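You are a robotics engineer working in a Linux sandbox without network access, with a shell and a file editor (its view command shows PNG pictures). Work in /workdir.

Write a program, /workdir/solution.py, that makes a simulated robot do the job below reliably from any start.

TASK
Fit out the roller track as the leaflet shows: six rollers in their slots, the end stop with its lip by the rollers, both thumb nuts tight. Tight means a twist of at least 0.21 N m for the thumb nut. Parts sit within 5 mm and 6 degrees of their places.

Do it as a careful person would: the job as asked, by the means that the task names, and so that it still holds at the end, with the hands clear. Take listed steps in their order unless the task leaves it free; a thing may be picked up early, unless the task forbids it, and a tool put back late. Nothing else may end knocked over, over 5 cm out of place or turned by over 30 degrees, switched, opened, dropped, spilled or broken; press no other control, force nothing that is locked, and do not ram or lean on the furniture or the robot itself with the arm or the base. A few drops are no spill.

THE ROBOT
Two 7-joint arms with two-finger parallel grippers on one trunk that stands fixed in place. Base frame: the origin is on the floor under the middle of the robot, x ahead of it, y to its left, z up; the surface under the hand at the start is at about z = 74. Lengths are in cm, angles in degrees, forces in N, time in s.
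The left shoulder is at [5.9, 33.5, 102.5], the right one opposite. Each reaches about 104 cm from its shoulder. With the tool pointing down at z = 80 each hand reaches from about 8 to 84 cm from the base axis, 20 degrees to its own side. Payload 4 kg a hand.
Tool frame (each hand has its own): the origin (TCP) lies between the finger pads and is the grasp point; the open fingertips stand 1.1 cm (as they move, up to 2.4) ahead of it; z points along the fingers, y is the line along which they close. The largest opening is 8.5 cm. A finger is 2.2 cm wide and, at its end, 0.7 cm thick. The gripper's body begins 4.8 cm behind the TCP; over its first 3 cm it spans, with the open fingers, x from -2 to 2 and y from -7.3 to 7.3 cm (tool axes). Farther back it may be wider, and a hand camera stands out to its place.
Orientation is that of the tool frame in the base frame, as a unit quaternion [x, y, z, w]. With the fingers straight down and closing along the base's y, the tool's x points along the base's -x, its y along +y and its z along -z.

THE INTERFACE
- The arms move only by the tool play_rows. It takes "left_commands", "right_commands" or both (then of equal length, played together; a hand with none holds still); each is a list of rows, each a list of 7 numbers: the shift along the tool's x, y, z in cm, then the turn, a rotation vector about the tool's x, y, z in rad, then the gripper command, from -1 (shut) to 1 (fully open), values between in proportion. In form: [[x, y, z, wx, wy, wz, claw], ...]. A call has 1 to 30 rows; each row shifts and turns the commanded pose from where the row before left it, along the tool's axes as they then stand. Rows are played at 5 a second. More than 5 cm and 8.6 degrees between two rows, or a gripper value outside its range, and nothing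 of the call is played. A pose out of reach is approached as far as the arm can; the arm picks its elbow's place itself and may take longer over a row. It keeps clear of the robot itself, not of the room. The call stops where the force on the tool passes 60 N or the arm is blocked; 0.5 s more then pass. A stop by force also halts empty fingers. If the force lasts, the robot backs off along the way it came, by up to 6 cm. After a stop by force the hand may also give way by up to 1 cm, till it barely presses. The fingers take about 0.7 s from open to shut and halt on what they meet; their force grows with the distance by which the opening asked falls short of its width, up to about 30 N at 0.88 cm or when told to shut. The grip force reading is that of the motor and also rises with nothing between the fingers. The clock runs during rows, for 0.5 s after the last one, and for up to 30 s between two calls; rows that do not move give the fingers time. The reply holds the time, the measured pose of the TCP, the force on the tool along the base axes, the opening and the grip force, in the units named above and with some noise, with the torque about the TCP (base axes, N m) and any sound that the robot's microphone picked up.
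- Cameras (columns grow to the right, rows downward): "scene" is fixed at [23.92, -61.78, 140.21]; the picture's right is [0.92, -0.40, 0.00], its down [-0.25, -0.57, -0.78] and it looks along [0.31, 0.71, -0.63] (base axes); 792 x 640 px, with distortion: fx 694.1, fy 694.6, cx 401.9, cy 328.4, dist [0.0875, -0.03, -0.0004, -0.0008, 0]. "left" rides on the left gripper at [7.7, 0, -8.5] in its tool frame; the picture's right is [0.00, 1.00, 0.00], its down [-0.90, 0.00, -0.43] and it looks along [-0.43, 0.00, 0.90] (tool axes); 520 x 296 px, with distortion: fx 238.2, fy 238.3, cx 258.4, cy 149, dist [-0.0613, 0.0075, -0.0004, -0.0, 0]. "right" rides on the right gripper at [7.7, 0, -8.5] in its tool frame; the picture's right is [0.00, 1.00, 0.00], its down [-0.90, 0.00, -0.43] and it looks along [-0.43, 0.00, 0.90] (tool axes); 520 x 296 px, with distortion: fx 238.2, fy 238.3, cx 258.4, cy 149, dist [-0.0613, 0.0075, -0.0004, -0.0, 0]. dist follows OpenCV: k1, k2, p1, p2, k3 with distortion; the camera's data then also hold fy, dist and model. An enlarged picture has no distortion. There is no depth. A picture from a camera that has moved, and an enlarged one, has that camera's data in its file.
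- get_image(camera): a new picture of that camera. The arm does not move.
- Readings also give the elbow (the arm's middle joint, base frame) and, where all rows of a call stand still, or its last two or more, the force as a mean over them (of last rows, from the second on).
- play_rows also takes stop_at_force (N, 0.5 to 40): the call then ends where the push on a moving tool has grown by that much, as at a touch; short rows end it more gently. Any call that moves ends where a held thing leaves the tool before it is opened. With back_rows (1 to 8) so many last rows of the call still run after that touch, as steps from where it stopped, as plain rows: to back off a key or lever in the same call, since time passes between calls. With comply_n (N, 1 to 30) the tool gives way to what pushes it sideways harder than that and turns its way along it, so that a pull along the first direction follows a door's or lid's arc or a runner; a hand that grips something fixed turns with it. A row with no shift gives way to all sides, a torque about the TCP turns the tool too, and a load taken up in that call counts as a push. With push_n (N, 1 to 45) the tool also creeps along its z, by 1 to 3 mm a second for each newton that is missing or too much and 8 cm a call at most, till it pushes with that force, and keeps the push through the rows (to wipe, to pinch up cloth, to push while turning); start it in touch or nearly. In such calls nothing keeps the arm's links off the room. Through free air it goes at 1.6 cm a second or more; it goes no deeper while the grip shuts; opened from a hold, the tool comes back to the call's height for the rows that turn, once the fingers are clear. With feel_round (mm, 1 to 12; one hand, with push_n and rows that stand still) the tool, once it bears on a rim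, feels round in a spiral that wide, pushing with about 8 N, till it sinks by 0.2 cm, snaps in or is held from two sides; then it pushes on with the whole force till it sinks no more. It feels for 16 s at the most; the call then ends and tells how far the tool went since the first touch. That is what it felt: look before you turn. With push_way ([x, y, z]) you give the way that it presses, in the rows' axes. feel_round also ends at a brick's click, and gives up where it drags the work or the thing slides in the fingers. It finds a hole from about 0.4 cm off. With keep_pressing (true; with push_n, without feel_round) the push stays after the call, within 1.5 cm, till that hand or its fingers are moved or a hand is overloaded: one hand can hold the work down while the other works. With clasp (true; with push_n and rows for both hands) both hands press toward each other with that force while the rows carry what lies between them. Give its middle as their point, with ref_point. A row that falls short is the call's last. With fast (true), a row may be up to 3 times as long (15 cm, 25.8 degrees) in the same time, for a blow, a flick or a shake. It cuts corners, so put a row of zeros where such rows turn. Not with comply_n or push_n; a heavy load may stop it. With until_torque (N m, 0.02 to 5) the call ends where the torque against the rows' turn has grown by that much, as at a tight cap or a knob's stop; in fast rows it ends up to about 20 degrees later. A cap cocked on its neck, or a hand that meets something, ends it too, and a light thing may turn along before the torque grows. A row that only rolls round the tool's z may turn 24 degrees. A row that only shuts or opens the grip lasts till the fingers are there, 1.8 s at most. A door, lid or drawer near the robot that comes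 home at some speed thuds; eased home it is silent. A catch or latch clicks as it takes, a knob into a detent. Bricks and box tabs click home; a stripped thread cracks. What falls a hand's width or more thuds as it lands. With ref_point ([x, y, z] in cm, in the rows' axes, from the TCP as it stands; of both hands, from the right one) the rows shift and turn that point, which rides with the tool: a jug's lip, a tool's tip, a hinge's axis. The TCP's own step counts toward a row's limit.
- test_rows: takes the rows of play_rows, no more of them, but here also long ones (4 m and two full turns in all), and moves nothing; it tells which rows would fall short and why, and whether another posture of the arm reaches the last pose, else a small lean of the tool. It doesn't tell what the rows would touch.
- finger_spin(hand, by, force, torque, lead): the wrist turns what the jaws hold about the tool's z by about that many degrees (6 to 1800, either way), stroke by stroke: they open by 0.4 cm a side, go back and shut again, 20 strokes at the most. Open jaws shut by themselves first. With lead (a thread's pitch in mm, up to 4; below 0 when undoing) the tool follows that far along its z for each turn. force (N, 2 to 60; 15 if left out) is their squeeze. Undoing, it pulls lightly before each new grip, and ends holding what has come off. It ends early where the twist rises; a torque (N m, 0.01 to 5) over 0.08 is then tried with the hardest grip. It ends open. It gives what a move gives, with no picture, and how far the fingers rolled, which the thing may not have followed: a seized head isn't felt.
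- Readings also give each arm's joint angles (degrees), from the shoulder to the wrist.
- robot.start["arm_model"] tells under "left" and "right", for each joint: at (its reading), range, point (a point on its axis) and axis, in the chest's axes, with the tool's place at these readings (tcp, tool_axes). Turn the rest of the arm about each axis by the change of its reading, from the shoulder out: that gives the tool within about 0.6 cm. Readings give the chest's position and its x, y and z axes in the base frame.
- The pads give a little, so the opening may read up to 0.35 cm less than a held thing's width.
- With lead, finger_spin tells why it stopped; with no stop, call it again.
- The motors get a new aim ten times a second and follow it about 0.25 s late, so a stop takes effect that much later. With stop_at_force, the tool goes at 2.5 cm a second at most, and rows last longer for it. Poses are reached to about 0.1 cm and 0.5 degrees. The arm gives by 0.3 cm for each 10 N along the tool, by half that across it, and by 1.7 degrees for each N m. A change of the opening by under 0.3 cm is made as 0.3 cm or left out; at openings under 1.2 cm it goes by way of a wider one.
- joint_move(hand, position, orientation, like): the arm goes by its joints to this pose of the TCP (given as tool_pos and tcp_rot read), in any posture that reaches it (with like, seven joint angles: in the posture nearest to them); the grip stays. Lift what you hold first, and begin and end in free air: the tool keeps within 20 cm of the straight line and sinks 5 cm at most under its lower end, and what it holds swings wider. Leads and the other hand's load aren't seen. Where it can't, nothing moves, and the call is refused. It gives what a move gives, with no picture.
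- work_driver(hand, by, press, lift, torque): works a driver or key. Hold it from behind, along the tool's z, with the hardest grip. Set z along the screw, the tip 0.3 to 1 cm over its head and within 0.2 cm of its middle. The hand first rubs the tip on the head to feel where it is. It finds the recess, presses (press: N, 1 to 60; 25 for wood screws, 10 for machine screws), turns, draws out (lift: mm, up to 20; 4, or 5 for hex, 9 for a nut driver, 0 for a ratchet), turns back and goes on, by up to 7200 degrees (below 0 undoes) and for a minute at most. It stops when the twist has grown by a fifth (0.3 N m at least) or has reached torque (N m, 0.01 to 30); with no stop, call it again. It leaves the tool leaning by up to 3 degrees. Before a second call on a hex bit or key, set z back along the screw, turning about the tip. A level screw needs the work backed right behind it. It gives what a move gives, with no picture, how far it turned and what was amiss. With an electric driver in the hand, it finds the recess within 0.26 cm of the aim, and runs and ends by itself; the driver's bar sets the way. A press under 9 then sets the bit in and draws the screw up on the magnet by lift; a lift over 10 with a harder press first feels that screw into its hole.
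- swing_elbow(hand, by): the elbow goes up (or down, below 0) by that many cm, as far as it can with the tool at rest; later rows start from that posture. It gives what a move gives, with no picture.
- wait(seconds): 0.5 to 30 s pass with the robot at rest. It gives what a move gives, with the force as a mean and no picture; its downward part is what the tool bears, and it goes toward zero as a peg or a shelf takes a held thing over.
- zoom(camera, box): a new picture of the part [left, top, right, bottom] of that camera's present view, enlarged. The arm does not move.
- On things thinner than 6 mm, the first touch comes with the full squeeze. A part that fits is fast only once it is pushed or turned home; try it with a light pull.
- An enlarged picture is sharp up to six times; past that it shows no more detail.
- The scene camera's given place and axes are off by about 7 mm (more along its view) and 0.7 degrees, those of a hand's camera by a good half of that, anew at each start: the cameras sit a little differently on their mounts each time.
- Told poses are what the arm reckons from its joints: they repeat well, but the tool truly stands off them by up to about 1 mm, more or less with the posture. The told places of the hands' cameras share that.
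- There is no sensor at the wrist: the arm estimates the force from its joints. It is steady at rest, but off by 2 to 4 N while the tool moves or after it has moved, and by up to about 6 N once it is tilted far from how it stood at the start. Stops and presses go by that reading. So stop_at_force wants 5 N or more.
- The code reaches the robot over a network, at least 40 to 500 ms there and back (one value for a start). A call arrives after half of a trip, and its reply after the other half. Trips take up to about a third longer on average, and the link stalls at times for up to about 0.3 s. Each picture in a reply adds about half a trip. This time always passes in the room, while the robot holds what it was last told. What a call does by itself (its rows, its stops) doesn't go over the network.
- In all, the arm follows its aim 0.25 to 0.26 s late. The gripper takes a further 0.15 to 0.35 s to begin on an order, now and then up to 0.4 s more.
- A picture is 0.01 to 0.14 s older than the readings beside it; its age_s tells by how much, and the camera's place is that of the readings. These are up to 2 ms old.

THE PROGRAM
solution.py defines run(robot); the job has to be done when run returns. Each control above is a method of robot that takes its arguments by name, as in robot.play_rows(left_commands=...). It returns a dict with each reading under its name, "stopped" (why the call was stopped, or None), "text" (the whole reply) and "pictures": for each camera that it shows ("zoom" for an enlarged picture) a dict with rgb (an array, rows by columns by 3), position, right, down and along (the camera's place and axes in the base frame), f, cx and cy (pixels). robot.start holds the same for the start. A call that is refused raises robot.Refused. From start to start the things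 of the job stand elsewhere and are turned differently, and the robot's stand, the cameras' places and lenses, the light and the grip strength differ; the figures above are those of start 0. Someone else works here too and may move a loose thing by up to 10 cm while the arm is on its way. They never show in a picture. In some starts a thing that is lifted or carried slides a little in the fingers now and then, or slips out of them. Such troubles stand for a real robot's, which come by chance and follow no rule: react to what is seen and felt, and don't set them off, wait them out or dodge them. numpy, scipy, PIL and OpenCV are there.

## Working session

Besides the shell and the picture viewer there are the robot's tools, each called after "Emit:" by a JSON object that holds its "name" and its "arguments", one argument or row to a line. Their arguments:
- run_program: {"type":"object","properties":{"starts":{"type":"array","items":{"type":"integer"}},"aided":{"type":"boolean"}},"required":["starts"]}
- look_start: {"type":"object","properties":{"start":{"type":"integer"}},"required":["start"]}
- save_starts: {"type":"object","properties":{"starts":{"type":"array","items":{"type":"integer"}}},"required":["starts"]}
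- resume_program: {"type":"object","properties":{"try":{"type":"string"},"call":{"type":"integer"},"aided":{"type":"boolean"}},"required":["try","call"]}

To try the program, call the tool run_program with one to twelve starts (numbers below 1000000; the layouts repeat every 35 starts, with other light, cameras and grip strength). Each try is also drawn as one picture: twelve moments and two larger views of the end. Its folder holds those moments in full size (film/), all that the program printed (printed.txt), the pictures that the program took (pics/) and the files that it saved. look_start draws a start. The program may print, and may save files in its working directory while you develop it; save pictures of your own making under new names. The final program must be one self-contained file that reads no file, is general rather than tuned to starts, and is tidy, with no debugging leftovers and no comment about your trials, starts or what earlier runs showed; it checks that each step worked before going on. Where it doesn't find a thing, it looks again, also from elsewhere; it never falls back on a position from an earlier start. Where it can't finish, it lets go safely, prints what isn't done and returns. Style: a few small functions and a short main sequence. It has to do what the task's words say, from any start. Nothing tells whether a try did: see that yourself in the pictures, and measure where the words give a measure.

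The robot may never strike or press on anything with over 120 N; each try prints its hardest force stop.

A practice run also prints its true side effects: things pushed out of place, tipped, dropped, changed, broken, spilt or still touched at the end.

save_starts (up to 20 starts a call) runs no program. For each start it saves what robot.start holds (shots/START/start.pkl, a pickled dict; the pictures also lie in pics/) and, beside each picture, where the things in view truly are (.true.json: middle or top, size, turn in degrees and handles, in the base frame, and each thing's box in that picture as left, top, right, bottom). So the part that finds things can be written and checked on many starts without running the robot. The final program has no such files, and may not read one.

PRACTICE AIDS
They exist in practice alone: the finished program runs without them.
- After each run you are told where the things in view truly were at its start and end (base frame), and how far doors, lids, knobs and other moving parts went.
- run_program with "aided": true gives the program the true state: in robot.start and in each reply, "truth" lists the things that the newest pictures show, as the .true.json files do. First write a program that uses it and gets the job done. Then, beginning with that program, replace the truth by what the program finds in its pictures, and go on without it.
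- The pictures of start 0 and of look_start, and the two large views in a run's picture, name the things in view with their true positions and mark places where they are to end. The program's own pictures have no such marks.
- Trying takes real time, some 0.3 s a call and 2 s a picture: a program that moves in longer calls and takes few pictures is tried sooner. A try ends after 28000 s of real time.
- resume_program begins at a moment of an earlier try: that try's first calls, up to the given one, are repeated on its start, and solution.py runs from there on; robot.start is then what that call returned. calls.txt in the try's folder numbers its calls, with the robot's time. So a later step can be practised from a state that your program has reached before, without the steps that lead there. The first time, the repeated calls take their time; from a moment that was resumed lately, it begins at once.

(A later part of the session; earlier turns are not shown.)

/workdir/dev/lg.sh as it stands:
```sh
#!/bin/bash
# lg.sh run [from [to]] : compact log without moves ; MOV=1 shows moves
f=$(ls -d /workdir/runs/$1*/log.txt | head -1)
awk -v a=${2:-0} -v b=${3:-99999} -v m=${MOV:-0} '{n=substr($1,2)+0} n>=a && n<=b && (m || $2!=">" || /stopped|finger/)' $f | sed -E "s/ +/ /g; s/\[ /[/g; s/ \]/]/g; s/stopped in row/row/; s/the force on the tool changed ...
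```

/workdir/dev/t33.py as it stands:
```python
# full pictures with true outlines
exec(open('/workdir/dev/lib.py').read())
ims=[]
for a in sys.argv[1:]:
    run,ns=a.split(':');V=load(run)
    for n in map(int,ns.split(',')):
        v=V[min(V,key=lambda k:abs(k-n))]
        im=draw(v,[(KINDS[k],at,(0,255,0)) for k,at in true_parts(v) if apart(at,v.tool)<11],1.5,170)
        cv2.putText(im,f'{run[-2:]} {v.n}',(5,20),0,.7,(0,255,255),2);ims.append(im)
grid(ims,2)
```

Emit:
{"name": "run_program", "arguments": {
  "starts": [90,95,100,105,110,115,120,125,129,113,93,98],
  "aided": true
}}

```text
start 90: the program ran to its end; ended at 867 s after 273 calls; force stops 0; side effects: none; picture: runs/020_start90/film.png
truly, at the start (base frame, cm): steel roller middle [58.4, -31.6, 76.3], turned 99.0 degrees; steel roller middle [58.1, 34.0, 76.3], turned 98.0 degrees; steel roller middle [59.4, -37.7, 76.3], turned 99.0 degrees; rubber roller middle [58.9, 27.8, 76.3], turned 98.0 degrees; steel roller middle [59.7, 21.7, 76.3], turned 98.0 degrees; rubber roller middle [57.4, -25.5, 76.3], turned 99.0 degrees; end stop middle [78.4, 13.7, 76.5], turned 1.0 degrees; thumb nut middle [79.4, -2.0, 74.8], turned -110.0 degrees; thumb nut middle [62.8, -7.5, 74.8], turned -48.0 degrees; roller board middle [58.9, 27.8, 74.6], turned -82.0 degrees; address label middle [59.6, 52.5, 81.5], turned -90.0 degrees; roller board middle [58.4, -31.6, 74.6], turned -81.0 degrees; label feeder middle [63.6, 52.5, 77.7], turned -90.0 degrees
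truly, at the end (base frame, cm): steel roller middle [65.0, 3.0, 78.0], turned 90.0 degrees; steel roller middle [65.0, 8.0, 78.0], turned 90.0 degrees; steel roller middle [65.0, -7.0, 78.0], turned 90.0 degrees; rubber roller middle [65.0, -12.0, 78.0], turned 90.0 degrees; steel roller middle [65.1, 13.0, 78.0], turned 90.0 degrees; rubber roller middle [65.0, -2.0, 78.0], turned 90.0 degrees; end stop middle [65.1, -18.9, 81.5], turned -90.0 degrees; thumb nut middle [72.6, -18.8, 80.2], turned -88.0 degrees; teal mailer right inner wall middle [42.3, 59.2, 74.1], turned to 0.0 degrees (shut 90.0, open 0.0); teal mailer right wall top middle [42.3, 62.4, 74.1], turned to 0.0 degrees (shut 90.0, open 0.0); tape hub middle [60.3, -50.6, 76.4], turned 90.0 degrees; roller board middle [58.4, -31.6, 74.6], turned -81.0 degrees; teal mailer right outer wall middle [42.3, 65.7, 74.1], turned to -0.0 degrees (shut 90.0, open 0.0); label feeder middle [63.6, 52.5, 77.7], turned -90.0 degrees; teal mailer right front ear middle [33.8, 66.5, 74.1], turned to -0.0 degrees (shut 90.0, open 0.0); roller board middle [58.9, 27.8, 74.6], turned -82.0 degrees
truly, parts that move: teal mailer right front ear turns from 90 (shut) to 0 (open) degrees: -0 at the start, -0 to -0 on the way, -0 at the end; teal mailer right inner wall turns from 90 (shut) to 0 (open) degrees: 0 at the start, 0 to 0 on the way, 0 at the end; teal mailer right wall top turns from 90 (shut) to 0 (open) degrees: 0 at the start, 0 to 0 on the way, 0 at the end; teal mailer right outer wall turns from 90 (shut) to 0 (open) degrees: -0 at the start, -0 to -0 on the way, -0 at the end

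start 95: the program ran to its end; ended at 832 s after 227 calls; force stops 0; side effects: none; picture: runs/020_start95/film.png
truly, at the start (base frame, cm): steel roller middle [49.5, -27.0, 76.3], turned 56.0 degrees; steel roller middle [52.8, 41.1, 76.3], turned 96.0 degrees; steel roller middle [46.0, -32.2, 76.3], turned 56.0 degrees; rubber roller middle [53.4, 34.9, 76.3], turned 96.0 degrees; steel roller middle [54.1, 28.8, 76.3], turned 96.0 degrees; rubber roller middle [52.9, -21.8, 76.3], turned 56.0 degrees; end stop middle [74.0, 13.3, 76.5], turned -10.0 degrees; thumb nut middle [74.9, -18.3, 74.8], turned -108.0 degrees; thumb nut middle [72.2, -5.3, 74.8], turned -33.0 degrees; roller board middle [49.5, -27.0, 74.6], turned -124.0 degrees; tape hub middle [55.3, -45.6, 76.4], turned 90.0 degrees; hub board middle [60.0, -51.0, 74.6], turned -90.0 degrees; tape hub middle [64.7, -51.0, 76.4], turned 90.0 degrees; tape hub middle [55.3, -56.4, 76.4], turned 90.0 degrees; roller board middle [53.4, 34.9, 74.6], turned -84.0 degrees
truly, at the end (base frame, cm): steel roller middle [60.0, -2.0, 78.0], turned 90.0 degrees; steel roller middle [60.1, 13.0, 78.0], turned 90.0 degrees; steel roller middle [60.1, 8.0, 78.0], turned 90.0 degrees; rubber roller middle [60.0, 3.0, 78.0], turned 90.0 degrees; steel roller middle [60.0, 18.0, 78.0], turned 90.0 degrees; rubber roller middle [60.0, -7.0, 78.0], turned 90.0 degrees; end stop middle [60.1, -13.9, 81.5], turned -90.0 degrees; thumb nut middle [67.6, -13.8, 80.2], turned 70.0 degrees; thumb nut middle [52.4, -13.8, 80.2], turned -79.0 degrees; tape hub middle [55.3, -45.6, 76.4], turned 90.0 degrees; roller board middle [53.4, 34.9, 74.6], turned -84.0 degrees; roller board middle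 [49.5, -27.0, 74.6], turned -124.0 degrees; tape hub middle [55.3, -56.4, 76.4], turned 90.0 degrees; label feeder middle [58.6, 57.5, 77.7], turned -90.0 degrees; hub board middle [60.0, -51.0, 74.6], turned -90.0 degrees; tape hub middle [64.7, -51.0, 76.4], turned 90.0 degrees
truly, parts that move: teal mailer right inner wall turns from 90 (shut) to 0 (open) degrees: 0 at the start, 0 to 0 on the way, 0 at the end; teal mailer right wall top turns from 90 (shut) to 0 (open) degrees: 0 at the start, 0 to 0 on the way, 0 at the end; teal mailer right back ear turns from 90 (shut) to 0 (open) degrees: 0 at the start, 0 to 0 on the way, 0 at the end

start 100: the program ran to its end; ended at 834 s after 249 calls; force stops 0; side effects: none; picture: runs/020_start100/film.png
truly, at the start (base frame, cm): steel roller middle [53.5, -23.0, 76.3], turned 98.0 degrees; steel roller middle [56.2, 46.2, 76.3], turned 106.0 degrees; steel roller middle [54.3, -29.1, 76.3], turned 98.0 degrees; rubber roller middle [57.9, 40.2, 76.3], turned 106.0 degrees; steel roller middle [59.6, 34.3, 76.3], turned 106.0 degrees; rubber roller middle [52.6, -16.8, 76.3], turned 98.0 degrees; end stop middle [73.7, 22.8, 76.5], turned 4.0 degrees; thumb nut middle [58.1, 8.0, 74.8], turned -43.0 degrees; thumb nut middle [74.4, -3.2, 74.8], turned -8.0 degrees; roller board middle [53.5, -23.0, 74.6], turned -82.0 degrees; tape hub middle [55.3, -40.6, 76.4], turned 90.0 degrees; roller board middle [57.9, 40.2, 74.6], turned -74.0 degrees
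truly, at the end (base frame, cm): steel roller middle [59.9, 13.0, 78.0], turned 90.0 degrees; steel roller middle [60.0, 18.0, 78.0], turned 90.0 degrees; steel roller middle [60.1, 3.0, 78.0], turned 90.0 degrees; rubber roller middle [59.9, 8.0, 78.0], turned 90.0 degrees; steel roller middle [60.0, 23.0, 78.0], turned 90.0 degrees; rubber roller middle [60.0, -2.0, 78.0], turned 90.0 degrees; end stop middle [60.0, -8.8, 81.5], turned -90.0 degrees; thumb nut middle [52.4, -8.8, 80.2], turned -48.0 degrees; tape hub middle [55.3, -40.6, 76.4], turned 90.0 degrees; tape hub middle [55.3, -51.4, 76.4], turned 90.0 degrees; address label middle [54.5, 62.5, 81.5], turned -90.0 degrees; roller board middle [57.9, 40.2, 74.6], turned -74.0 degrees; hub board middle [60.0, -46.0, 74.6], turned -90.0 degrees; roller board middle [53.5, -23.0, 74.6], turned -82.0 degrees; tape hub middle [64.7, -46.0, 76.4], turned 90.0 degrees; label feeder middle [58.6, 62.5, 77.7], turned -90.0 degrees
truly, parts that move: teal mailer right inner wall turns from 90 (shut) to 0 (open) degrees: 0 at the start, 0 to 0 on the way, 0 at the end; teal mailer right wall top turns from 90 (shut) to 0 (open) degrees: 0 at the start, 0 to 0 on the way, 0 at the end

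start 105: the program ran to its end; ended at 850 s after 248 calls; force stops 0; side effects: none; picture: runs/020_start105/film.png
truly, at the start (base frame, cm): steel roller middle [55.2, -23.2, 76.3], turned 94.0 degrees; steel roller middle [60.2, 45.5, 76.3], turned 69.0 degrees; steel roller middle [55.6, -29.4, 76.3], turned 94.0 degrees; rubber roller middle [58.0, 39.7, 76.3], turned 69.0 degrees; steel roller middle [55.8, 33.9, 76.3], turned 69.0 degrees; rubber roller middle [54.8, -17.0, 76.3], turned 94.0 degrees; end stop middle [75.1, 16.8, 76.5], turned 13.0 degrees; thumb nut middle [58.0, 11.9, 74.8], turned -157.0 degrees; thumb nut middle [72.0, -16.2, 74.8], turned -47.0 degrees; roller board middle [55.2, -23.2, 74.6], turned -86.0 degrees; tape hub middle [55.3, -40.6, 76.4], turned 90.0 degrees; hub board middle [60.0, -46.0, 74.6], turned -90.0 degrees; tape hub middle [64.7, -46.0, 76.4], turned 90.0 degrees; tape hub middle [55.3, -51.4, 76.4], turned 90.0 degrees; roller board middle [58.0, 39.7, 74.6], turned -111.0 degrees
truly, at the end (base frame, cm): steel roller middle [60.0, 13.0, 78.0], turned 90.0 degrees; steel roller middle [60.0, 18.0, 78.0], turned 90.0 degrees; steel roller middle [60.0, 3.0, 78.0], turned 90.0 degrees; rubber roller middle [60.1, 8.0, 78.0], turned 90.0 degrees; steel roller middle [60.1, 23.0, 78.0], turned 90.0 degrees; rubber roller middle [60.0, -2.0, 78.0], turned 90.0 degrees; end stop middle [60.0, -8.9, 81.5], turned -90.0 degrees; thumb nut middle [67.6, -8.8, 80.2], turned 145.0 degrees; thumb nut middle [52.4, -8.8, 80.2], turned -92.0 degrees; tape hub middle [55.3, -40.6, 76.4], turned 90.0 degrees; tape hub middle [55.3, -51.4, 76.4], turned 90.0 degrees; address label middle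 [54.5, 62.5, 81.5], turned -90.0 degrees; roller board middle [58.0, 39.7, 74.6], turned -111.0 degrees; hub board middle [60.0, -46.0, 74.6], turned -90.0 degrees; tape hub middle [64.7, -46.0, 76.4], turned 90.0 degrees; roller board middle [55.2, -23.2, 74.6], turned -86.0 degrees
truly, parts that move: teal mailer right inner wall turns from 90 (shut) to 0 (open) degrees: 0 at the start, 0 to 0 on the way, 0 at the end; teal mailer right wall top turns from 90 (shut) to 0 (open) degrees: 0 at the start, 0 to 0 on the way, 0 at the end; teal mailer right outer wall turns from 90 (shut) to 0 (open) degrees: -0 at the start, -0 to -0 on the way, -0 at the end; teal mailer right lid wing turns from 90 (shut) to 0 (open) degrees: 0 at the start, 0 to 0 on the way, 0 at the end

start 110: the program ran to its end; ended at 1087 s after 350 calls; force stops 0; side effects: none; picture: runs/020_start110/film.png
truly, at the start (base frame, cm): steel roller middle [73.3, -25.9, 76.3], turned 86.0 degrees; steel roller middle [50.5, 42.4, 76.3], turned 121.0 degrees; steel roller middle [72.8, -32.1, 76.3], turned 86.0 degrees; rubber roller middle [53.7, 37.1, 76.3], turned 121.0 degrees; steel roller middle [56.9, 31.8, 76.3], turned 121.0 degrees; rubber roller middle [73.7, -19.7, 76.3], turned 86.0 degrees; end stop middle [79.9, 19.7, 76.5], turned 5.0 degrees; thumb nut middle [66.5, 14.7, 74.8], turned -40.0 degrees; thumb nut middle [63.2, -1.2, 74.8], turned 110.0 degrees; tape hub middle [60.3, -40.6, 76.4], turned 90.0 degrees; roller board middle [73.3, -25.9, 74.6], turned -94.0 degrees; hub board middle [65.0, -46.0, 74.6], turned -90.0 degrees; tape hub middle [69.7, -46.0, 76.4], turned 90.0 degrees; tape hub middle [60.3, -51.4, 76.4], turned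 90.0 degrees; roller board middle [53.7, 37.1, 74.6], turned -59.0 degrees
truly, at the end (base frame, cm): steel roller middle [65.0, 13.0, 78.0], turned 90.0 degrees; steel roller middle [65.0, 18.0, 78.0], turned 90.0 degrees; steel roller middle [65.0, 3.0, 78.0], turned 90.0 degrees; rubber roller middle [65.0, 8.0, 78.0], turned 90.0 degrees; steel roller middle [65.0, 23.1, 78.0], turned 90.0 degrees; rubber roller middle [65.1, -2.0, 78.0], turned 90.0 degrees; end stop middle [65.0, -8.9, 81.5], turned -90.0 degrees; thumb nut middle [57.4, -8.8, 80.2], turned -107.0 degrees; thumb nut middle [72.6, -8.8, 80.2], turned 33.0 degrees; roller board middle [53.7, 37.1, 74.6], turned -59.0 degrees; tape hub middle [60.3, -40.6, 76.4], turned 90.0 degrees; tape hub middle [60.3, -51.4, 76.4], turned 90.0 degrees; address label middle [59.5, 62.5, 81.5], turned -90.0 degrees; hub board middle [65.0, -46.0, 74.6], turned -90.0 degrees; tape hub middle [69.7, -46.0, 76.4], turned 90.0 degrees; label feeder middle [63.6, 62.5, 77.7], turned -90.0 degrees
steel: the part is not where it was

start 115: the program ran to its end; ended at 973 s after 273 calls; force stops 0; side effects: none; picture: runs/020_start115/film.png
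truly, at the start (base frame, cm): steel roller middle [71.8, -24.8, 76.3], turned 94.0 degrees; steel roller middle [56.3, 46.8, 76.3], turned 91.0 degrees; steel roller middle [72.2, -31.0, 76.3], turned 94.0 degrees; rubber roller middle [56.4, 40.6, 76.3], turned 91.0 degrees; steel roller middle [56.5, 34.4, 76.3], turned 91.0 degrees; rubber roller middle [71.3, -18.6, 76.3], turned 94.0 degrees; end stop middle [62.0, 13.2, 76.5], turned -163.0 degrees; thumb nut middle [70.3, -1.2, 74.8], turned -127.0 degrees; thumb nut middle [63.3, -0.6, 74.8], turned 4.0 degrees; tape hub middle [55.3, -40.6, 76.4], turned 90.0 degrees; roller board middle [56.4, 40.6, 74.6], turned -89.0 degrees; roller board middle [71.8, -24.8, 74.6], turned -86.0 degrees
truly, at the end (base frame, cm): steel roller middle [60.0, 13.0, 78.0], turned 90.0 degrees; steel roller middle [60.0, 18.0, 78.0], turned 90.0 degrees; steel roller middle [60.0, 3.0, 78.0], turned 90.0 degrees; rubber roller middle [60.0, 8.0, 78.0], turned 90.0 degrees; steel roller middle [60.1, 23.0, 78.0], turned 90.0 degrees; rubber roller middle [60.0, -2.0, 78.0], turned 90.0 degrees; end stop middle [60.1, -8.9, 81.5], turned -90.0 degrees; thumb nut middle [52.4, -8.8, 80.2], turned -144.0 degrees; thumb nut middle [67.6, -8.8, 80.2], turned -23.0 degrees; tape hub middle [55.3, -40.6, 76.4], turned 90.0 degrees; tape hub middle [55.3, -51.4, 76.4], turned 90.0 degrees; roller board middle [56.4, 40.6, 74.6], turned -89.0 degrees; address label middle [54.5, 62.5, 81.5], turned -90.0 degrees; hub board middle [60.0, -46.0, 74.6], turned -90.0 degrees; tape hub middle [64.7, -46.0, 76.4], turned 90.0 degrees; label feeder middle [58.6, 62.5, 77.7], turned -90.0 degrees
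truly, parts that move: teal mailer right inner wall turns from 90 (shut) to 0 (open) degrees: 0 at the start, 0 to 0 on the way, 0 at the end; teal mailer right wall top turns from 90 (shut) to 0 (open) degrees: 0 at the start, 0 to 0 on the way, 0 at the end; teal mailer right outer wall turns from 90 (shut) to 0 (open) degrees: -0 at the start, -0 to -0 on the way, -0 at the end; teal mailer right back ear turns from 90 (shut) to 0 (open) degrees: 0 at the start, 0 to 0 on the way, 0 at the end

start 120: the program ran to its end; ended at 868 s after 245 calls; force stops 0; side effects: none; picture: runs/020_start120/film.png
truly, at the start (base frame, cm): steel roller middle [53.5, -17.8, 76.3], turned 74.0 degrees; steel roller middle [55.4, 53.8, 76.3], turned 97.0 degrees; steel roller middle [51.9, -23.8, 76.3], turned 74.0 degrees; rubber roller middle [56.2, 47.7, 76.3], turned 97.0 degrees; steel roller middle [56.9, 41.5, 76.3], turned 97.0 degrees; rubber roller middle [55.2, -11.8, 76.3], turned 74.0 degrees; end stop middle [74.5, 29.3, 76.5], turned -168.0 degrees; thumb nut middle [75.1, 11.7, 74.8], turned -140.0 degrees; thumb nut middle [74.7, 4.2, 74.8], turned -127.0 degrees; roller board middle [56.2, 47.7, 74.6], turned -83.0 degrees; roller board middle [53.5, -17.8, 74.6], turned -106.0 degrees; address label middle [54.5, 67.5, 81.5], turned -90.0 degrees; tape hub middle [55.3, -35.6, 76.4], turned 90.0 degrees; label feeder middle [58.6, 67.5, 77.7], turned -90.0 degrees; hub board middle [60.0, -41.0, 74.6], turned -90.0 degrees; tape hub middle [64.7, -41.0, 76.4], turned 90.0 degrees
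truly, at the end (base frame, cm): steel roller middle [60.0, 18.0, 78.0], turned 90.0 degrees; steel roller middle [60.0, 23.0, 78.0], turned 90.0 degrees; steel roller middle [59.9, 8.0, 78.0], turned 90.0 degrees; rubber roller middle [60.1, 13.0, 78.0], turned 90.0 degrees; steel roller middle [60.0, 28.0, 78.0], turned 90.0 degrees; rubber roller middle [60.1, 3.0, 78.0], turned 90.0 degrees; end stop middle [60.1, -3.8, 81.5], turned -90.0 degrees; thumb nut middle [67.6, -3.8, 80.2], turned -132.0 degrees; thumb nut middle [52.4, -3.8, 80.2], turned -140.0 degrees; tape hub middle [55.3, -46.4, 76.4], turned 90.0 degrees; tape hub middle [55.3, -35.6, 76.4], turned 90.0 degrees; roller board middle [56.2, 47.7, 74.6], turned -83.0 degrees; hub board middle [60.0, -41.0, 74.6], turned -90.0 degrees; tape hub middle [64.7, -41.0, 76.4], turned 90.0 degrees; address label middle [54.5, 67.5, 81.5], turned -90.0 degrees; triple tape dispenser middle [61.5, -62.0, 78.6], turned -90.0 degrees
truly, parts that move: teal mailer right inner wall turns from 90 (shut) to 0 (open) degrees: 0 at the start, 0 to 0 on the way, 0 at the end; teal mailer right wall top turns from 90 (shut) to 0 (open) degrees: 0 at the start, 0 to 0 on the way, 0 at the end; teal mailer right back ear turns from 90 (shut) to 0 (open) degrees: 0 at the start, 0 to 0 on the way, 0 at the end

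start 125: the program ran to its end; ended at 905 s after 279 calls; force stops 0; side effects: none; picture: runs/020_start125/film.png
truly, at the start (base frame, cm): steel roller middle [58.4, -31.6, 76.3], turned 99.0 degrees; steel roller middle [58.1, 34.0, 76.3], turned 98.0 degrees; steel roller middle [59.4, -37.7, 76.3], turned 99.0 degrees; rubber roller middle [58.9, 27.9, 76.3], turned 98.0 degrees; steel roller middle [59.7, 21.7, 76.3], turned 98.0 degrees; rubber roller middle [57.4, -25.4, 76.3], turned 99.0 degrees; end stop middle [78.3, 13.7, 76.5], turned 1.0 degrees; thumb nut middle [79.4, -2.0, 74.8], turned -110.0 degrees; thumb nut middle [62.8, -7.4, 74.8], turned -48.0 degrees; roller board middle [58.9, 27.9, 74.6], turned -82.0 degrees; roller board middle [58.4, -31.6, 74.6], turned -81.0 degrees; tape hub middle [60.3, -50.6, 76.4], turned 90.0 degrees
truly, at the end (base frame, cm): steel roller middle [65.1, 3.0, 78.0], turned 90.0 degrees; steel roller middle [65.0, 8.0, 78.0], turned 90.0 degrees; steel roller middle [65.1, -7.0, 78.0], turned 90.0 degrees; rubber roller middle [64.9, -12.0, 78.0], turned 90.0 degrees; steel roller middle [65.1, 13.0, 78.0], turned 90.0 degrees; rubber roller middle [65.0, -2.0, 78.0], turned 90.0 degrees; end stop middle [65.1, -18.8, 81.5], turned -90.0 degrees; thumb nut middle [72.6, -18.8, 80.2], turned -89.0 degrees; address label middle [59.5, 52.5, 81.5], turned -90.0 degrees; teal mailer right inner wall middle [42.3, 59.2, 74.1], turned to 0.0 degrees (shut 90.0, open 0.0); teal mailer right wall top middle [42.3, 62.4, 74.1], turned to 0.0 degrees (shut 90.0, open 0.0); tape hub middle [60.3, -50.6, 76.4], turned 90.0 degrees; roller board middle [58.4, -31.5, 74.6], turned -81.0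 degrees; teal mailer right outer wall middle [42.3, 65.7, 74.1], turned to -0.0 degrees (shut 90.0, open 0.0); label feeder middle [63.6, 52.5, 77.7], turned -90.0 degrees; teal mailer right front ear middle [33.8, 66.5, 74.1], turned to -0.0 degrees (shut 90.0, open 0.0)
truly, parts that move: teal mailer right inner wall turns from 90 (shut) to 0 (open) degrees: 0 at the start, 0 to 0 on the way, 0 at the end; teal mailer right wall top turns from 90 (shut) to 0 (open) degrees: 0 at the start, 0 to 0 on the way, 0 at the end; teal mailer right outer wall turns from 90 (shut) to 0 (open) degrees: -0 at the start, -0 to -0 on the way, -0 at the end; teal mailer right front ear turns from 90 (shut) to 0 (open) degrees: -0 at the start, -0 to -0 on the way, -0 at the end; teal mailer right back ear turns from 90 (shut) to 0 (open) degrees: 0 at the start, 0 to 0 on the way, 0 at the end; teal mailer right lid wing turns from 90 (shut) to 0 (open) degrees: 0 at the start, 0 to 0 on the way, 0 at the end

start 129: the program ran to its end; ended at 1031 s after 324 calls; force stops 0; side effects: none; picture: runs/020_start129/film.png
truly, at the start (base frame, cm): steel roller middle [77.0, -24.8, 76.3], turned 97.0 degrees; steel roller middle [62.3, 46.1, 76.3], turned 122.0 degrees; steel roller middle [77.7, -30.9, 76.3], turned 97.0 degrees; rubber roller middle [65.6, 40.8, 76.3], turned 122.0 degrees; steel roller middle [68.9, 35.6, 76.3], turned 122.0 degrees; rubber roller middle [76.3, -18.6, 76.3], turned 97.0 degrees; end stop middle [84.7, 19.8, 76.5], turned -1.0 degrees; thumb nut middle [71.7, 14.0, 74.8], turned 104.0 degrees; thumb nut middle [69.7, 7.9, 74.8], turned -134.0 degrees; roller board middle [65.6, 40.8, 74.6], turned -58.0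 degrees; tape hub middle [65.3, -51.4, 76.4], turned 90.0 degrees
truly, at the end (base frame, cm): steel roller middle [70.0, 13.0, 78.0], turned 90.0 degrees; steel roller middle [70.0, 18.0, 78.0], turned 90.0 degrees; steel roller middle [69.7, 3.0, 78.0], turned 90.0 degrees; rubber roller middle [70.0, 8.0, 78.0], turned 90.0 degrees; steel roller middle [70.0, 23.1, 78.0], turned 90.0 degrees; rubber roller middle [70.0, -2.0, 78.0], turned 90.0 degrees; end stop middle [69.9, -8.9, 81.5], turned -90.0 degrees; thumb nut middle [62.4, -8.8, 80.2], turned 61.0 degrees; thumb nut middle [77.6, -8.8, 80.2], turned 149.0 degrees; tape hub middle [65.3, -40.6, 76.4], turned 90.0 degrees; tape hub middle [65.3, -51.4, 76.4], turned 90.0 degrees; roller board middle [65.6, 40.9, 74.6], turned -58.0 degrees; address label middle [64.5, 62.5, 81.5], turned -90.0 degrees; hub board middle [70.0, -46.0, 74.6], turned -90.0 degrees; label feeder middle [68.6, 62.5, 77.7], turned -90.0 degrees; tape hub middle [74.7, -46.0, 76.4], turned 90.0 degrees
truly, parts that move: teal mailer right inner wall turns from 90 (shut) to 0 (open) degrees: 0 at the start, 0 to 0 on the way, 0 at the end

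start 113: the program ran to its end; ended at 865 s after 251 calls; force stops 0; side effects: none; picture: runs/020_start113/film.png
truly, at the start (base frame, cm): steel roller middle [50.3, -20.9, 76.3], turned 100.0 degrees; steel roller middle [54.0, 42.5, 76.3], turned 92.0 degrees; steel roller middle [51.4, -27.0, 76.3], turned 100.0 degrees; rubber roller middle [54.2, 36.3, 76.3], turned 92.0 degrees; steel roller middle [54.4, 30.1, 76.3], turned 92.0 degrees; rubber roller middle [49.3, -14.8, 76.3], turned 100.0 degrees; end stop middle [74.3, 19.6, 76.5], turned -3.0 degrees; thumb nut middle [75.7, -2.9, 74.8], turned -55.0 degrees; thumb nut middle [70.3, 0.1, 74.8], turned 5.0 degrees; roller board middle [50.3, -20.9, 74.6], turned -80.0 degrees; tape hub middle [55.3, -40.6, 76.4], turned 90.0 degrees; hub board middle [60.0, -46.0, 74.6], turned -90.0 degrees; tape hub middle [64.7, -46.0, 76.4], turned 90.0 degrees; tape hub middle [55.3, -51.4, 76.4], turned 90.0 degrees; roller board middle [54.2, 36.3, 74.6], turned -88.0 degrees
truly, at the end (base frame, cm): steel roller middle [60.1, 13.0, 78.0], turned 90.0 degrees; steel roller middle [60.1, 18.0, 78.0], turned 90.0 degrees; steel roller middle [60.0, 3.0, 78.0], turned 90.0 degrees; rubber roller middle [59.9, 8.0, 78.0], turned 90.0 degrees; steel roller middle [60.0, 23.0, 78.0], turned 90.0 degrees; rubber roller middle [60.0, -2.0, 78.0], turned 90.0 degrees; end stop middle [60.1, -8.9, 81.5], turned -90.0 degrees; thumb nut middle [52.4, -8.8, 80.2], turned 129.0 degrees; thumb nut middle [67.6, -8.8, 80.2], turned -14.0 degrees; tape hub middle [55.3, -40.6, 76.4], turned 90.0 degrees; tape hub middle [55.3, -51.4, 76.4], turned 90.0 degrees; roller board middle [54.2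, 36.3, 74.6], turned -88.0 degrees; address label middle [54.6, 62.5, 81.5], turned -90.0 degrees; hub board middle [60.0, -46.0, 74.6], turned -90.0 degrees; roller board middle [50.3, -20.9, 74.6], turned -80.0 degrees; tape hub middle [64.7, -46.0, 76.4], turned 90.0 degrees
truly, parts that move: teal mailer right inner wall turns from 90 (shut) to 0 (open) degrees: 0 at the start, 0 to 0 on the way, 0 at the end

start 93: the program ran to its end; ended at 553 s after 250 calls; force stops 0; side effects: none; picture: runs/020_start93/film.png
truly, at the start (base frame, cm): steel roller middle [61.2, -25.4, 76.3], turned 99.0 degrees; steel roller middle [54.0, 41.4, 76.3], turned 98.0 degrees; steel roller middle [62.2, -31.5, 76.3], turned 99.0 degrees; rubber roller middle [54.8, 35.3, 76.3], turned 98.0 degrees; steel roller middle [55.7, 29.1, 76.3], turned 98.0 degrees; rubber roller middle [60.2, -19.2, 76.3], turned 99.0 degrees; end stop middle [75.4, 24.9, 76.5], turned 31.0 degrees; thumb nut middle [80.8, 5.4, 74.8], turned -88.0 degrees; thumb nut middle [78.7, -25.1, 74.8], turned -7.0 degrees; roller board middle [61.2, -25.4, 74.6], turned -81.0 degrees; tape hub middle [60.3, -45.6, 76.4], turned 90.0 degrees; hub board middle [65.0, -51.0, 74.6], turned -90.0 degrees; tape hub middle [69.7, -51.0, 76.4], turned 90.0 degrees; tape hub middle [60.3, -56.4, 76.4], turned 90.0 degrees; roller board middle [54.8, 35.3, 74.6], turned -82.0 degrees
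truly, at the end (base frame, cm): steel roller middle [65.2, 8.0, 78.0], turned 90.0 degrees; steel roller middle [65.2, 13.0, 78.0], turned 90.0 degrees; steel roller middle [65.1, -2.0, 78.0], turned 90.0 degrees; rubber roller middle [65.0, 3.0, 78.0], turned 90.0 degrees; steel roller middle [65.1, 18.0, 78.0], turned 90.0 degrees; rubber roller middle [60.3, -19.1, 76.3], turned 99.0 degrees; end stop middle [75.4, 24.9, 76.5], turned 31.0 degrees; thumb nut middle [80.8, 5.4, 74.8], turned -88.0 degrees; thumb nut middle [78.7, -25.1, 74.8], turned -7.0 degrees; roller track leaflet middle [96.4, 3.0, 87.3], turned -90.0 degrees; roller board middle [61.2, -25.3, 74.6], turned -81.0 degrees; roller board middle [54.8, 35.2, 74.6], turned -82.0 degrees; address label middle [59.6, 57.5, 81.5], turned -90.0 degrees; label feeder middle [63.6, 57.5, 77.7], turned -90.0 degrees
truly, parts that move: teal mailer right inner wall turns from 90 (shut) to 0 (open) degrees: 0 at the start, 0 to 0 on the way, 0 at the end; teal mailer right wall top turns from 90 (shut) to 0 (open) degrees: 0 at the start, 0 to 0 on the way, 0 at the end; teal mailer right outer wall turns from 90 (shut) to 0 (open) degrees: -0 at the start, -0 to -0 on the way, -0 at the end
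rubber: the fingers met something
rubber: the fingers met something
rubber: the fingers met something
rubber: the part sits askew in the fingers
Traceback (most recent call last):
  File "solution.py", line 972, in run
    _run(LOG)
    ~~~~^^^^^
  File "solution.py", line 894, in run
    job.fit_part(place)
    ~~~~~~~~~~~~^^^^^^^
  File "solution.py", line 881, in fit_part
    if self.bring(place):
       ~~~~~~~~~~^^^^^^^
  File "solution.py", line 953, in _limited
    if j.setbacks >= 4: raise RuntimeError('too many setbacks')
                        ^^^^^^^^^^^^^^^^^^^^^^^^^^^^^^^^^^^^^^^
RuntimeError: too many setbacks

start 98: the program ran to its end; ended at 884 s after 259 calls; force stops 0; side effects: none; picture: runs/020_start98/film.png
truly, at the start (base frame, cm): steel roller middle [73.7, -26.6, 76.3], turned 102.0 degrees; steel roller middle [66.5, 43.5, 76.3], turned 105.0 degrees; steel roller middle [75.0, -32.7, 76.3], turned 102.0 degrees; rubber roller middle [68.1, 37.5, 76.3], turned 105.0 degrees; steel roller middle [69.7, 31.5, 76.3], turned 105.0 degrees; rubber roller middle [72.4, -20.6, 76.3], turned 102.0 degrees; end stop middle [78.5, 15.1, 76.5], turned 3.0 degrees; thumb nut middle [81.7, -0.4, 74.8], turned -25.0 degrees; thumb nut middle [68.0, -4.0, 74.8], turned 40.0 degrees; roller board middle [73.7, -26.6, 74.6], turned -78.0 degrees; tape hub middle [60.3, -45.6, 76.4], turned 90.0 degrees; hub board middle [65.0, -51.0, 74.6], turned -90.0 degrees; tape hub middle [69.7, -51.0, 76.4], turned 90.0 degrees
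truly, at the end (base frame, cm): steel roller middle [65.0, 8.0, 78.0], turned 90.0 degrees; steel roller middle [65.0, 13.0, 78.0], turned 90.0 degrees; steel roller middle [65.1, -2.0, 78.0], turned 90.0 degrees; rubber roller middle [65.0, 3.0, 78.0], turned 90.0 degrees; steel roller middle [65.0, 18.0, 78.0], turned 90.0 degrees; rubber roller middle [65.0, -7.0, 78.0], turned 90.0 degrees; end stop middle [65.1, -13.8, 81.5], turned -90.0 degrees; thumb nut middle [57.4, -13.8, 80.2], turned -55.0 degrees; thumb nut middle [72.6, -13.8, 80.2], turned 8.0 degrees; address label middle [59.5, 57.5, 81.5], turned -90.0 degrees; tape hub middle [60.3, -45.6, 76.4], turned 90.0 degrees; tape hub middle [60.3, -56.4, 76.4], turned 90.0 degrees; label feeder middle [63.6, 57.5, 77.7], turned -90.0 degrees; hub board middle [65.0, -51.0, 74.6], turned -90.0 degrees; roller board middle [68.1, 37.4, 74.6], turned -75.0 degrees; tape hub middle [69.7, -51.0, 76.4], turned 90.0 degrees
truly, parts that move: teal mailer right inner wall turns from 90 (shut) to 0 (open) degrees: 0 at the start, 0 to 0 on the way, 0 at the end; teal mailer right back ear turns from 90 (shut) to 0 (open) degrees: 0 at the start, 0 to 0 on the way, 0 at the end; teal mailer right wall top turns from 90 (shut) to 0 (open) degrees: 0 at the start, 0 to 0 on the way, 0 at the end
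```

```bash
cd /workdir; python3 dev/st.py 020; MOV=1 dev/lg.sh 020_start93 118 135 | cut -c1-200; dev/lg.sh 020_start93 136 260 | grep -vE 'loose|survey' | cut -c1-200
```

```text
020_start100 NUT1 ste1 ste1 ste1 ste1 rub1 rub1 sto1 nut1 nut1 nut0
020_start105 NUT1 ste1 ste1 ste1 ste1 rub1 rub1 sto1 nut1 nut1
020_start110 NUT1 NUT1 ste0 ste1 ste1 ste1 ste1 rub1 rub1 sto1 nut1 nut0 nut1
     [68] pick the part is not where it was
020_start113 ste1 ste1 ste1 ste1 rub1 rub1 sto1 nut1 nut0 nut1 nut0
020_start115 STO1 NUT1 ste1 ste1 ste1 ste1 rub1 rub1 sto1 nut1 nut1 nut0
020_start120 ste1 ste1 ste1 ste1 rub1 rub1 sto1 nut1 nut0 nut1 nut0
020_start125 NUT1 ste1 ste1 ste1 ste1 rub1 rub1 STO1 sto1 nut1 NUT1 nut1
     [189] slide stop [-0.25 0.97 2.65] ERR [-0.09 -0.02 -0.32]tilt 1
020_start129 NUT1 NUT1 ste1 ste1 ste1 ste1 rub1 rub1 sto1 nut1 nut0 nut1
020_start90 NUT1 ste1 ste1 ste1 ste1 rub1 rub1 STO1 sto1 nut1 NUT1 nut1
020_start93 ste1 ste1 ste1 ste1 rub1 rub0 rub0 rub0 rub0
     [128] pick the fingers met something
     [157] pick the fingers met something
     [188] pick the fingers met something
     [222] sight the part sits askew in the fingers
     [222] set_down the part sits askew in the fingers
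020_start95 ste1 ste1 ste1 ste1 rub1 rub1 sto1 nut1 nut1 nut0
020_start98 NUT1 ste1 ste1 ste1 ste1 rub1 rub1 sto1 nut1 NUT1 nut1
gripping nut 44 mean [ 0.01 -0.01  0.05] sd [0.06 0.04 0.07] max [0.15 0.14 0.24]
gripping rubber 24 mean [-0.02 -0.01 -0.06] sd [0.04 0.05 0.06] max [0.11 0.11 0.19]
gripping steel 48 mean [-0.02 -0.   -0.11] sd [0.05 0.05 0.04] max [0.18 0.11 0.22]
gripping stop 14 mean [ 0.04 -0.   -0.07] sd [0.06 0.05 0.06] max [0.11 0.12 0.15]
held nut 105 mean [-0.01 -0.    0.04] sd [0.06 0.05 0.08] max [0.22 0.11 0.24]
held rubber 69 mean [-0.01 -0.   -0.  ] sd [0.05 0.05 0.06] max [0.13 0.11 0.13]
held steel 144 mean [-0.01 -0.   -0.03] sd [0.05 0.04 0.05] max [0.21 0.12 0.15]
held stop 42 mean [ 0.   -0.   -0.06] sd [0.05 0.06 0.08] max [0.12 0.12 0.32]
released nut 44 mean [0.   0.01 0.04] sd [0.06 0.05 0.12] max [0.13 0.12 0.25]
released rubber 23 mean [-0.   -0.01 -0.06] sd [0.05 0.05 0.04] max [0.1  0.1  0.13]
released steel 48 mean [ 0.    0.   -0.07] sd [0.05 0.05 0.04] max [0.14 0.15 0.18]
released stop 14 mean [ 0.02  0.   -0.13] sd [0.06 0.05 0.05] max [0.11 0.11 0.21]
[118] > play_r l 2 t=232.4 [65.05 2.9 82.56 -179.89 .34 .46] gap 3.04 F [.2, .9, -1.3] Tz -.19 q7 -26.6 
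[119] > play_r l 12 {saf: 7} t=235.4 [65.08 2.96 79.47 180. 0 .11] gap 3.04 F [.5, 2.3, .9] Tz .17 q7 -26.4 
[120] sight rubber slip [.05 0 -.07 -.03 -.02 -.] goal [-.01 -.09 . -.01] miss [-.06 -.04 -.08 -.13] sh [.8 .82 .8 .58] ERR [.02 -.04 -.08] .0 true [65.1, 3.0, 78.0] tilt 90
[121] > play_r l 2 t=237.9 [65.03 2.96 79.47 180. 0 .11] gap 3.84 F [.6, .3, .1] Tz .02 q7 -26.4 
[122] > play_r l 8 t=240.1 [65.02 2.87 87.33 180. 0 .11] gap 3.84 F [-.1, .7, -1.2] Tz -.28 q7 -26.5 
[123] measure rubber [65.09 2.96 77.94 179.98 .03 .] sh .85 [.85 .85] ERR [.09 -.04 -.06] -.0 true [65.0, 3.0, 78.0] tilt 90
[123] released rubber off [0 .06 -.13 .03 . .] ERR [.07 -.04 -.13] -.0 true [65.0, 3.0, 78.0] tilt 90
[123] PLAN rubber right final cost 14.6 take [60. -19. 78. -170. 7. -7.] give [65. -7. 80. 180. 0 -8.]
[124] > play_r r 2 t=241.7 [38.01 -41.99 100.04 -90.16 -.16 .] gap 4.23 F [1.4, 2.2, .2] Tz -.17 q7 94.5 
[125] > play_r l 19 t=246.2 [38.09 42.1 99.82 90.16 -.16 -.32] gap 3.84 F [.2, -.4, .1] Tz -.21 q7 99.0 
[126] > play_r r 18 t=250.3 [59.86 -19.4 86.2 -170.33 7.38 -6.97] gap 4.23 F [1.1, 2.3, .6] Tz .04 q7 -11.1 
[127] measure rubber [60.2 -19.25 76.24 9.24 -.04 .] sh .93 [.93 .93] ERR [0 -.05 -.06] .2 true [60.2, -19.2, 76.3] tilt 90
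[128] > play_r r 11 {saf: 10} t=254.0 [60.03 -19.53 80.17 -170.21 7.39 -6.96] gap 4.23 F [1.8, -1.1, -.2] Tz .2 q7 -11.4 {'stopped': "row 11 (right hand): F was asked; the commanded pose now lies on t
[128] SETBACK in pick the fingers met something
[129] > play_r r 7 t=256.0 [60.02 -19.52 88.55 -170.21 7.4 -7.08] gap 4.23 F [2.6, 1.8, -.7] Tz -.05 q7 -10.1 
[130] > play_r l 2 t=257.8 [38.09 42.1 99.82 90.16 -.16 -.32] gap 8.51 F [-.1, -.2, .5] Tz -.12 q7 99.0 
[131] > play_r r 18 t=262.0 [37.93 -41.95 99.92 -90.08 .16 -.] gap 4.23 F [2.4, .8, -.4] Tz -.08 q7 95.8 
[132] > play_r l 16 t=265.7 [55.16 8.66 99.93 14.82 . .] gap 8.51 F [-1.5, 1.1, .0] Tz -.08 q7 117.7 
[134] > play_r l 16 t=269.7 [65.08 31.69 98.11 90.16 -.16 -.] gap 8.51 F [-.3, .2, -.1] Tz -.19 q7 75.4 
[153] PLAN rubber right final cost 15.0 take [60. -19. 78. -170. 7. -7.] give [65. -7. 80. 180. 0 -8.]
[156] measure rubber [60.21 -19.26 76.22 9.26 -.11 .] sh .93 [.93 .93] ERR [.01 -.06 -.08] .3 true [60.2, -19.2, 76.3] tilt 90
[157] > play_r r 11 {saf: 10} t=331.6 [60.06 -19.54 80.18 -170.09 7.52 -7.07] gap 4.21 F [2.1, .7, .3] Tz -.05 q7 -15.9 {'stopped': "row 11 (right hand): F was asked; the commanded pose now lies on th
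[157] SETBACK in pick the fingers met something
[182] PLAN rubber right final cost 15.7 take [59. -20. 78. -169. 11. -30.] give [64. -7. 80. 180. 0 -32.]
[185] measure rubber [60.23 -19.23 76.22 9.25 -.02 .] sh .91 [.91 .91] ERR [.03 -.03 -.08] .2 true [60.2, -19.2, 76.3] tilt 90
[187] measure rubber [60.16 -19.24 76.25 9.36 -.07 -.] sh .91 [.91 .91] ERR [-.04 -.04 -.05] .4 true [60.2, -19.2, 76.3] tilt 90
[188] > play_r r 3 {saf: 10} t=410.1 [59.39 -19.64 79.44 -169.36 11.36 -30.55] gap 4.16 F [.5, -2.7, 1.5] Tz -.01 q7 -37.4 {'stopped': "row 2 (right hand): F was asked; the commanded pose now lies on 
[188] SETBACK in pick the fingers met something
[213] PLAN rubber right final cost 15.9 take [60. -19. 78. -170. 8. -11.] give [65. -7. 80. 180. 0 -12.]
[216] measure rubber [60.22 -19.25 76.26 9.26 -.05 .] sh .95 [.95 .95] ERR [.02 -.05 -.04] .3 true [60.2, -19.2, 76.3] tilt 90
[218] measure rubber [60.2 -19.26 76.25 9.34 -.07 -.] sh .89 [.89 .89] ERR [. -.06 -.05] .3 true [60.2, -19.2, 76.3] tilt 90
[220] gripping rubber gap 3.13 ERR [.01 -.06 -.06] .3 true [60.2, -19.2, 76.3] tilt 90
[222] SETBACK in sight the part sits askew in the fingers
[222] SETBACK in set_down the part sits askew in the fingers
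[250] Traceback (most recent call last):
[250] END cpu 127
```

```bash
cd /workdir && MOV=1 dev/lg.sh 020_start93 219 226 | cut -c1-150; dev/lg.sh 020_start110 60 100 | cut -c1-330; python3 dev/t33.py 020_start93:218,222 020_start110:68,93
```

```text
[219] > play_r r 4 {saf: 10} t=489.4 [59.85 -19.51 78.17 -170.18 8. -11.19] gap 4.23 F [1.3, -4.0, 3.0] Tz .01 q7 -42.0 
[220] > play_r r 2 t=491.0 [59.87 -19.35 78.17 -170.18 8.32 -10.93] gap 3.13 F [2.1, .8, .3] Tz .03 q7 -41.7 
[220] gripping rubber gap 3.13 ERR [.01 -.06 -.06] .3 true [60.2, -19.2, 76.3] tilt 90
[221] > play_r r 11 t=493.7 [64.66 -6.91 88.39 -180. -.34 -12.17] gap 3.13 F [1.5, 1.6, -2.5] Tz -.12 q7 -52.9 
[222] SETBACK in sight the part sits askew in the fingers
[222] SETBACK in set_down the part sits askew in the fingers
[223] > play_r r 10 t=496.5 [59.86 -19.4 85.2 -169.83 8.24 -10.91] gap 3.13 F [1.6, .0, -1.8] Tz -.01 q7 -36.8 
[224] > play_r r 19 {saf: 12} t=500.9 [59.95 -19.3 78.2 -170.29 8.19 -10.95] gap 3.13 F [1.5, 1.3, -.7] Tz .0 q7 -42.6 
[225] > play_r r 2 t=502.3 [60.01 -19.53 78.14 -170.42 8.06 -10.96] gap 4.28 F [2.5, .2, -.9] Tz -.07 q7 -42.6 
[226] > play_r r 8 t=504.4 [59.93 -19.33 88.54 -170.29 8.19 -10.95] gap 4.32 F [-1.2, 1.3, -.4] Tz .02 q7 -35.4 
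[62] measure nut [50.47 -14.77 74.81 -149.99 . .] sh 1.00 [1. 1.] ERR [-.03 .03 .01] .0 true [50.5, -14.8, 74.8] tilt 0
[62] released nut off [0 -.05 .15 . . .] ERR [.03 .06 .15] .0 true [50.5, -14.8, 74.8] tilt 0
[62] PLAN steel left final cost 11.9 take [51. 42. 78. -148. 0 .] give [65. 23. 80. -180. 0 .]
[66] measure steel [50.53 42.45 76.22 31.4 .02 -.] sh .93 [.93 .93] ERR [.03 .05 -.08] .4 true [50.5, 42.4, 76.3] tilt 90
[68] measure steel [50.5 42.53 76.22 31.35 .04 -.] sh .00 [.8 .8] ERR [0 .13 -.08] .4 true [50.5, 42.4, 76.3] tilt 90
[68] SETBACK in pick the part is not where it was
[93] survey track [65.04 -8.78 74. .01 . .] mounts [.12 -.3 .17 -.34] [.09 -.19 .29 .48] cpu 84
[93] loose steel [73.3 -25.9 76.3 175.6 -.] steel [57. 31.9 76.3 31.2 .] steel [72.9 -32.1 76.3 175.8 .] steel [50.6 42.4 76.3 31.6 .1] rubber [73.8 -19.6 76.3 175.3 -.] rubber [53.8 37.1 76.3 31.6 .1] stop [80
[93] PLAN steel left final cost 12.0 take [57. 32. 78. -149. 0 .] give [65. 23. 80. -180. 0 .]
[97] measure steel [56.95 31.85 76.19 31.34 -.04 -.] sh .96 [.96 .96] ERR [.05 .05 -.11] .3 true [56.9, 31.8, 76.3] tilt 90
[99] measure steel [56.96 31.85 76.17 31.29 .17 -.] sh .87 [.87 .87] ERR [.06 .05 -.13] .3 true [56.9, 31.8, 76.3] tilt 90
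```

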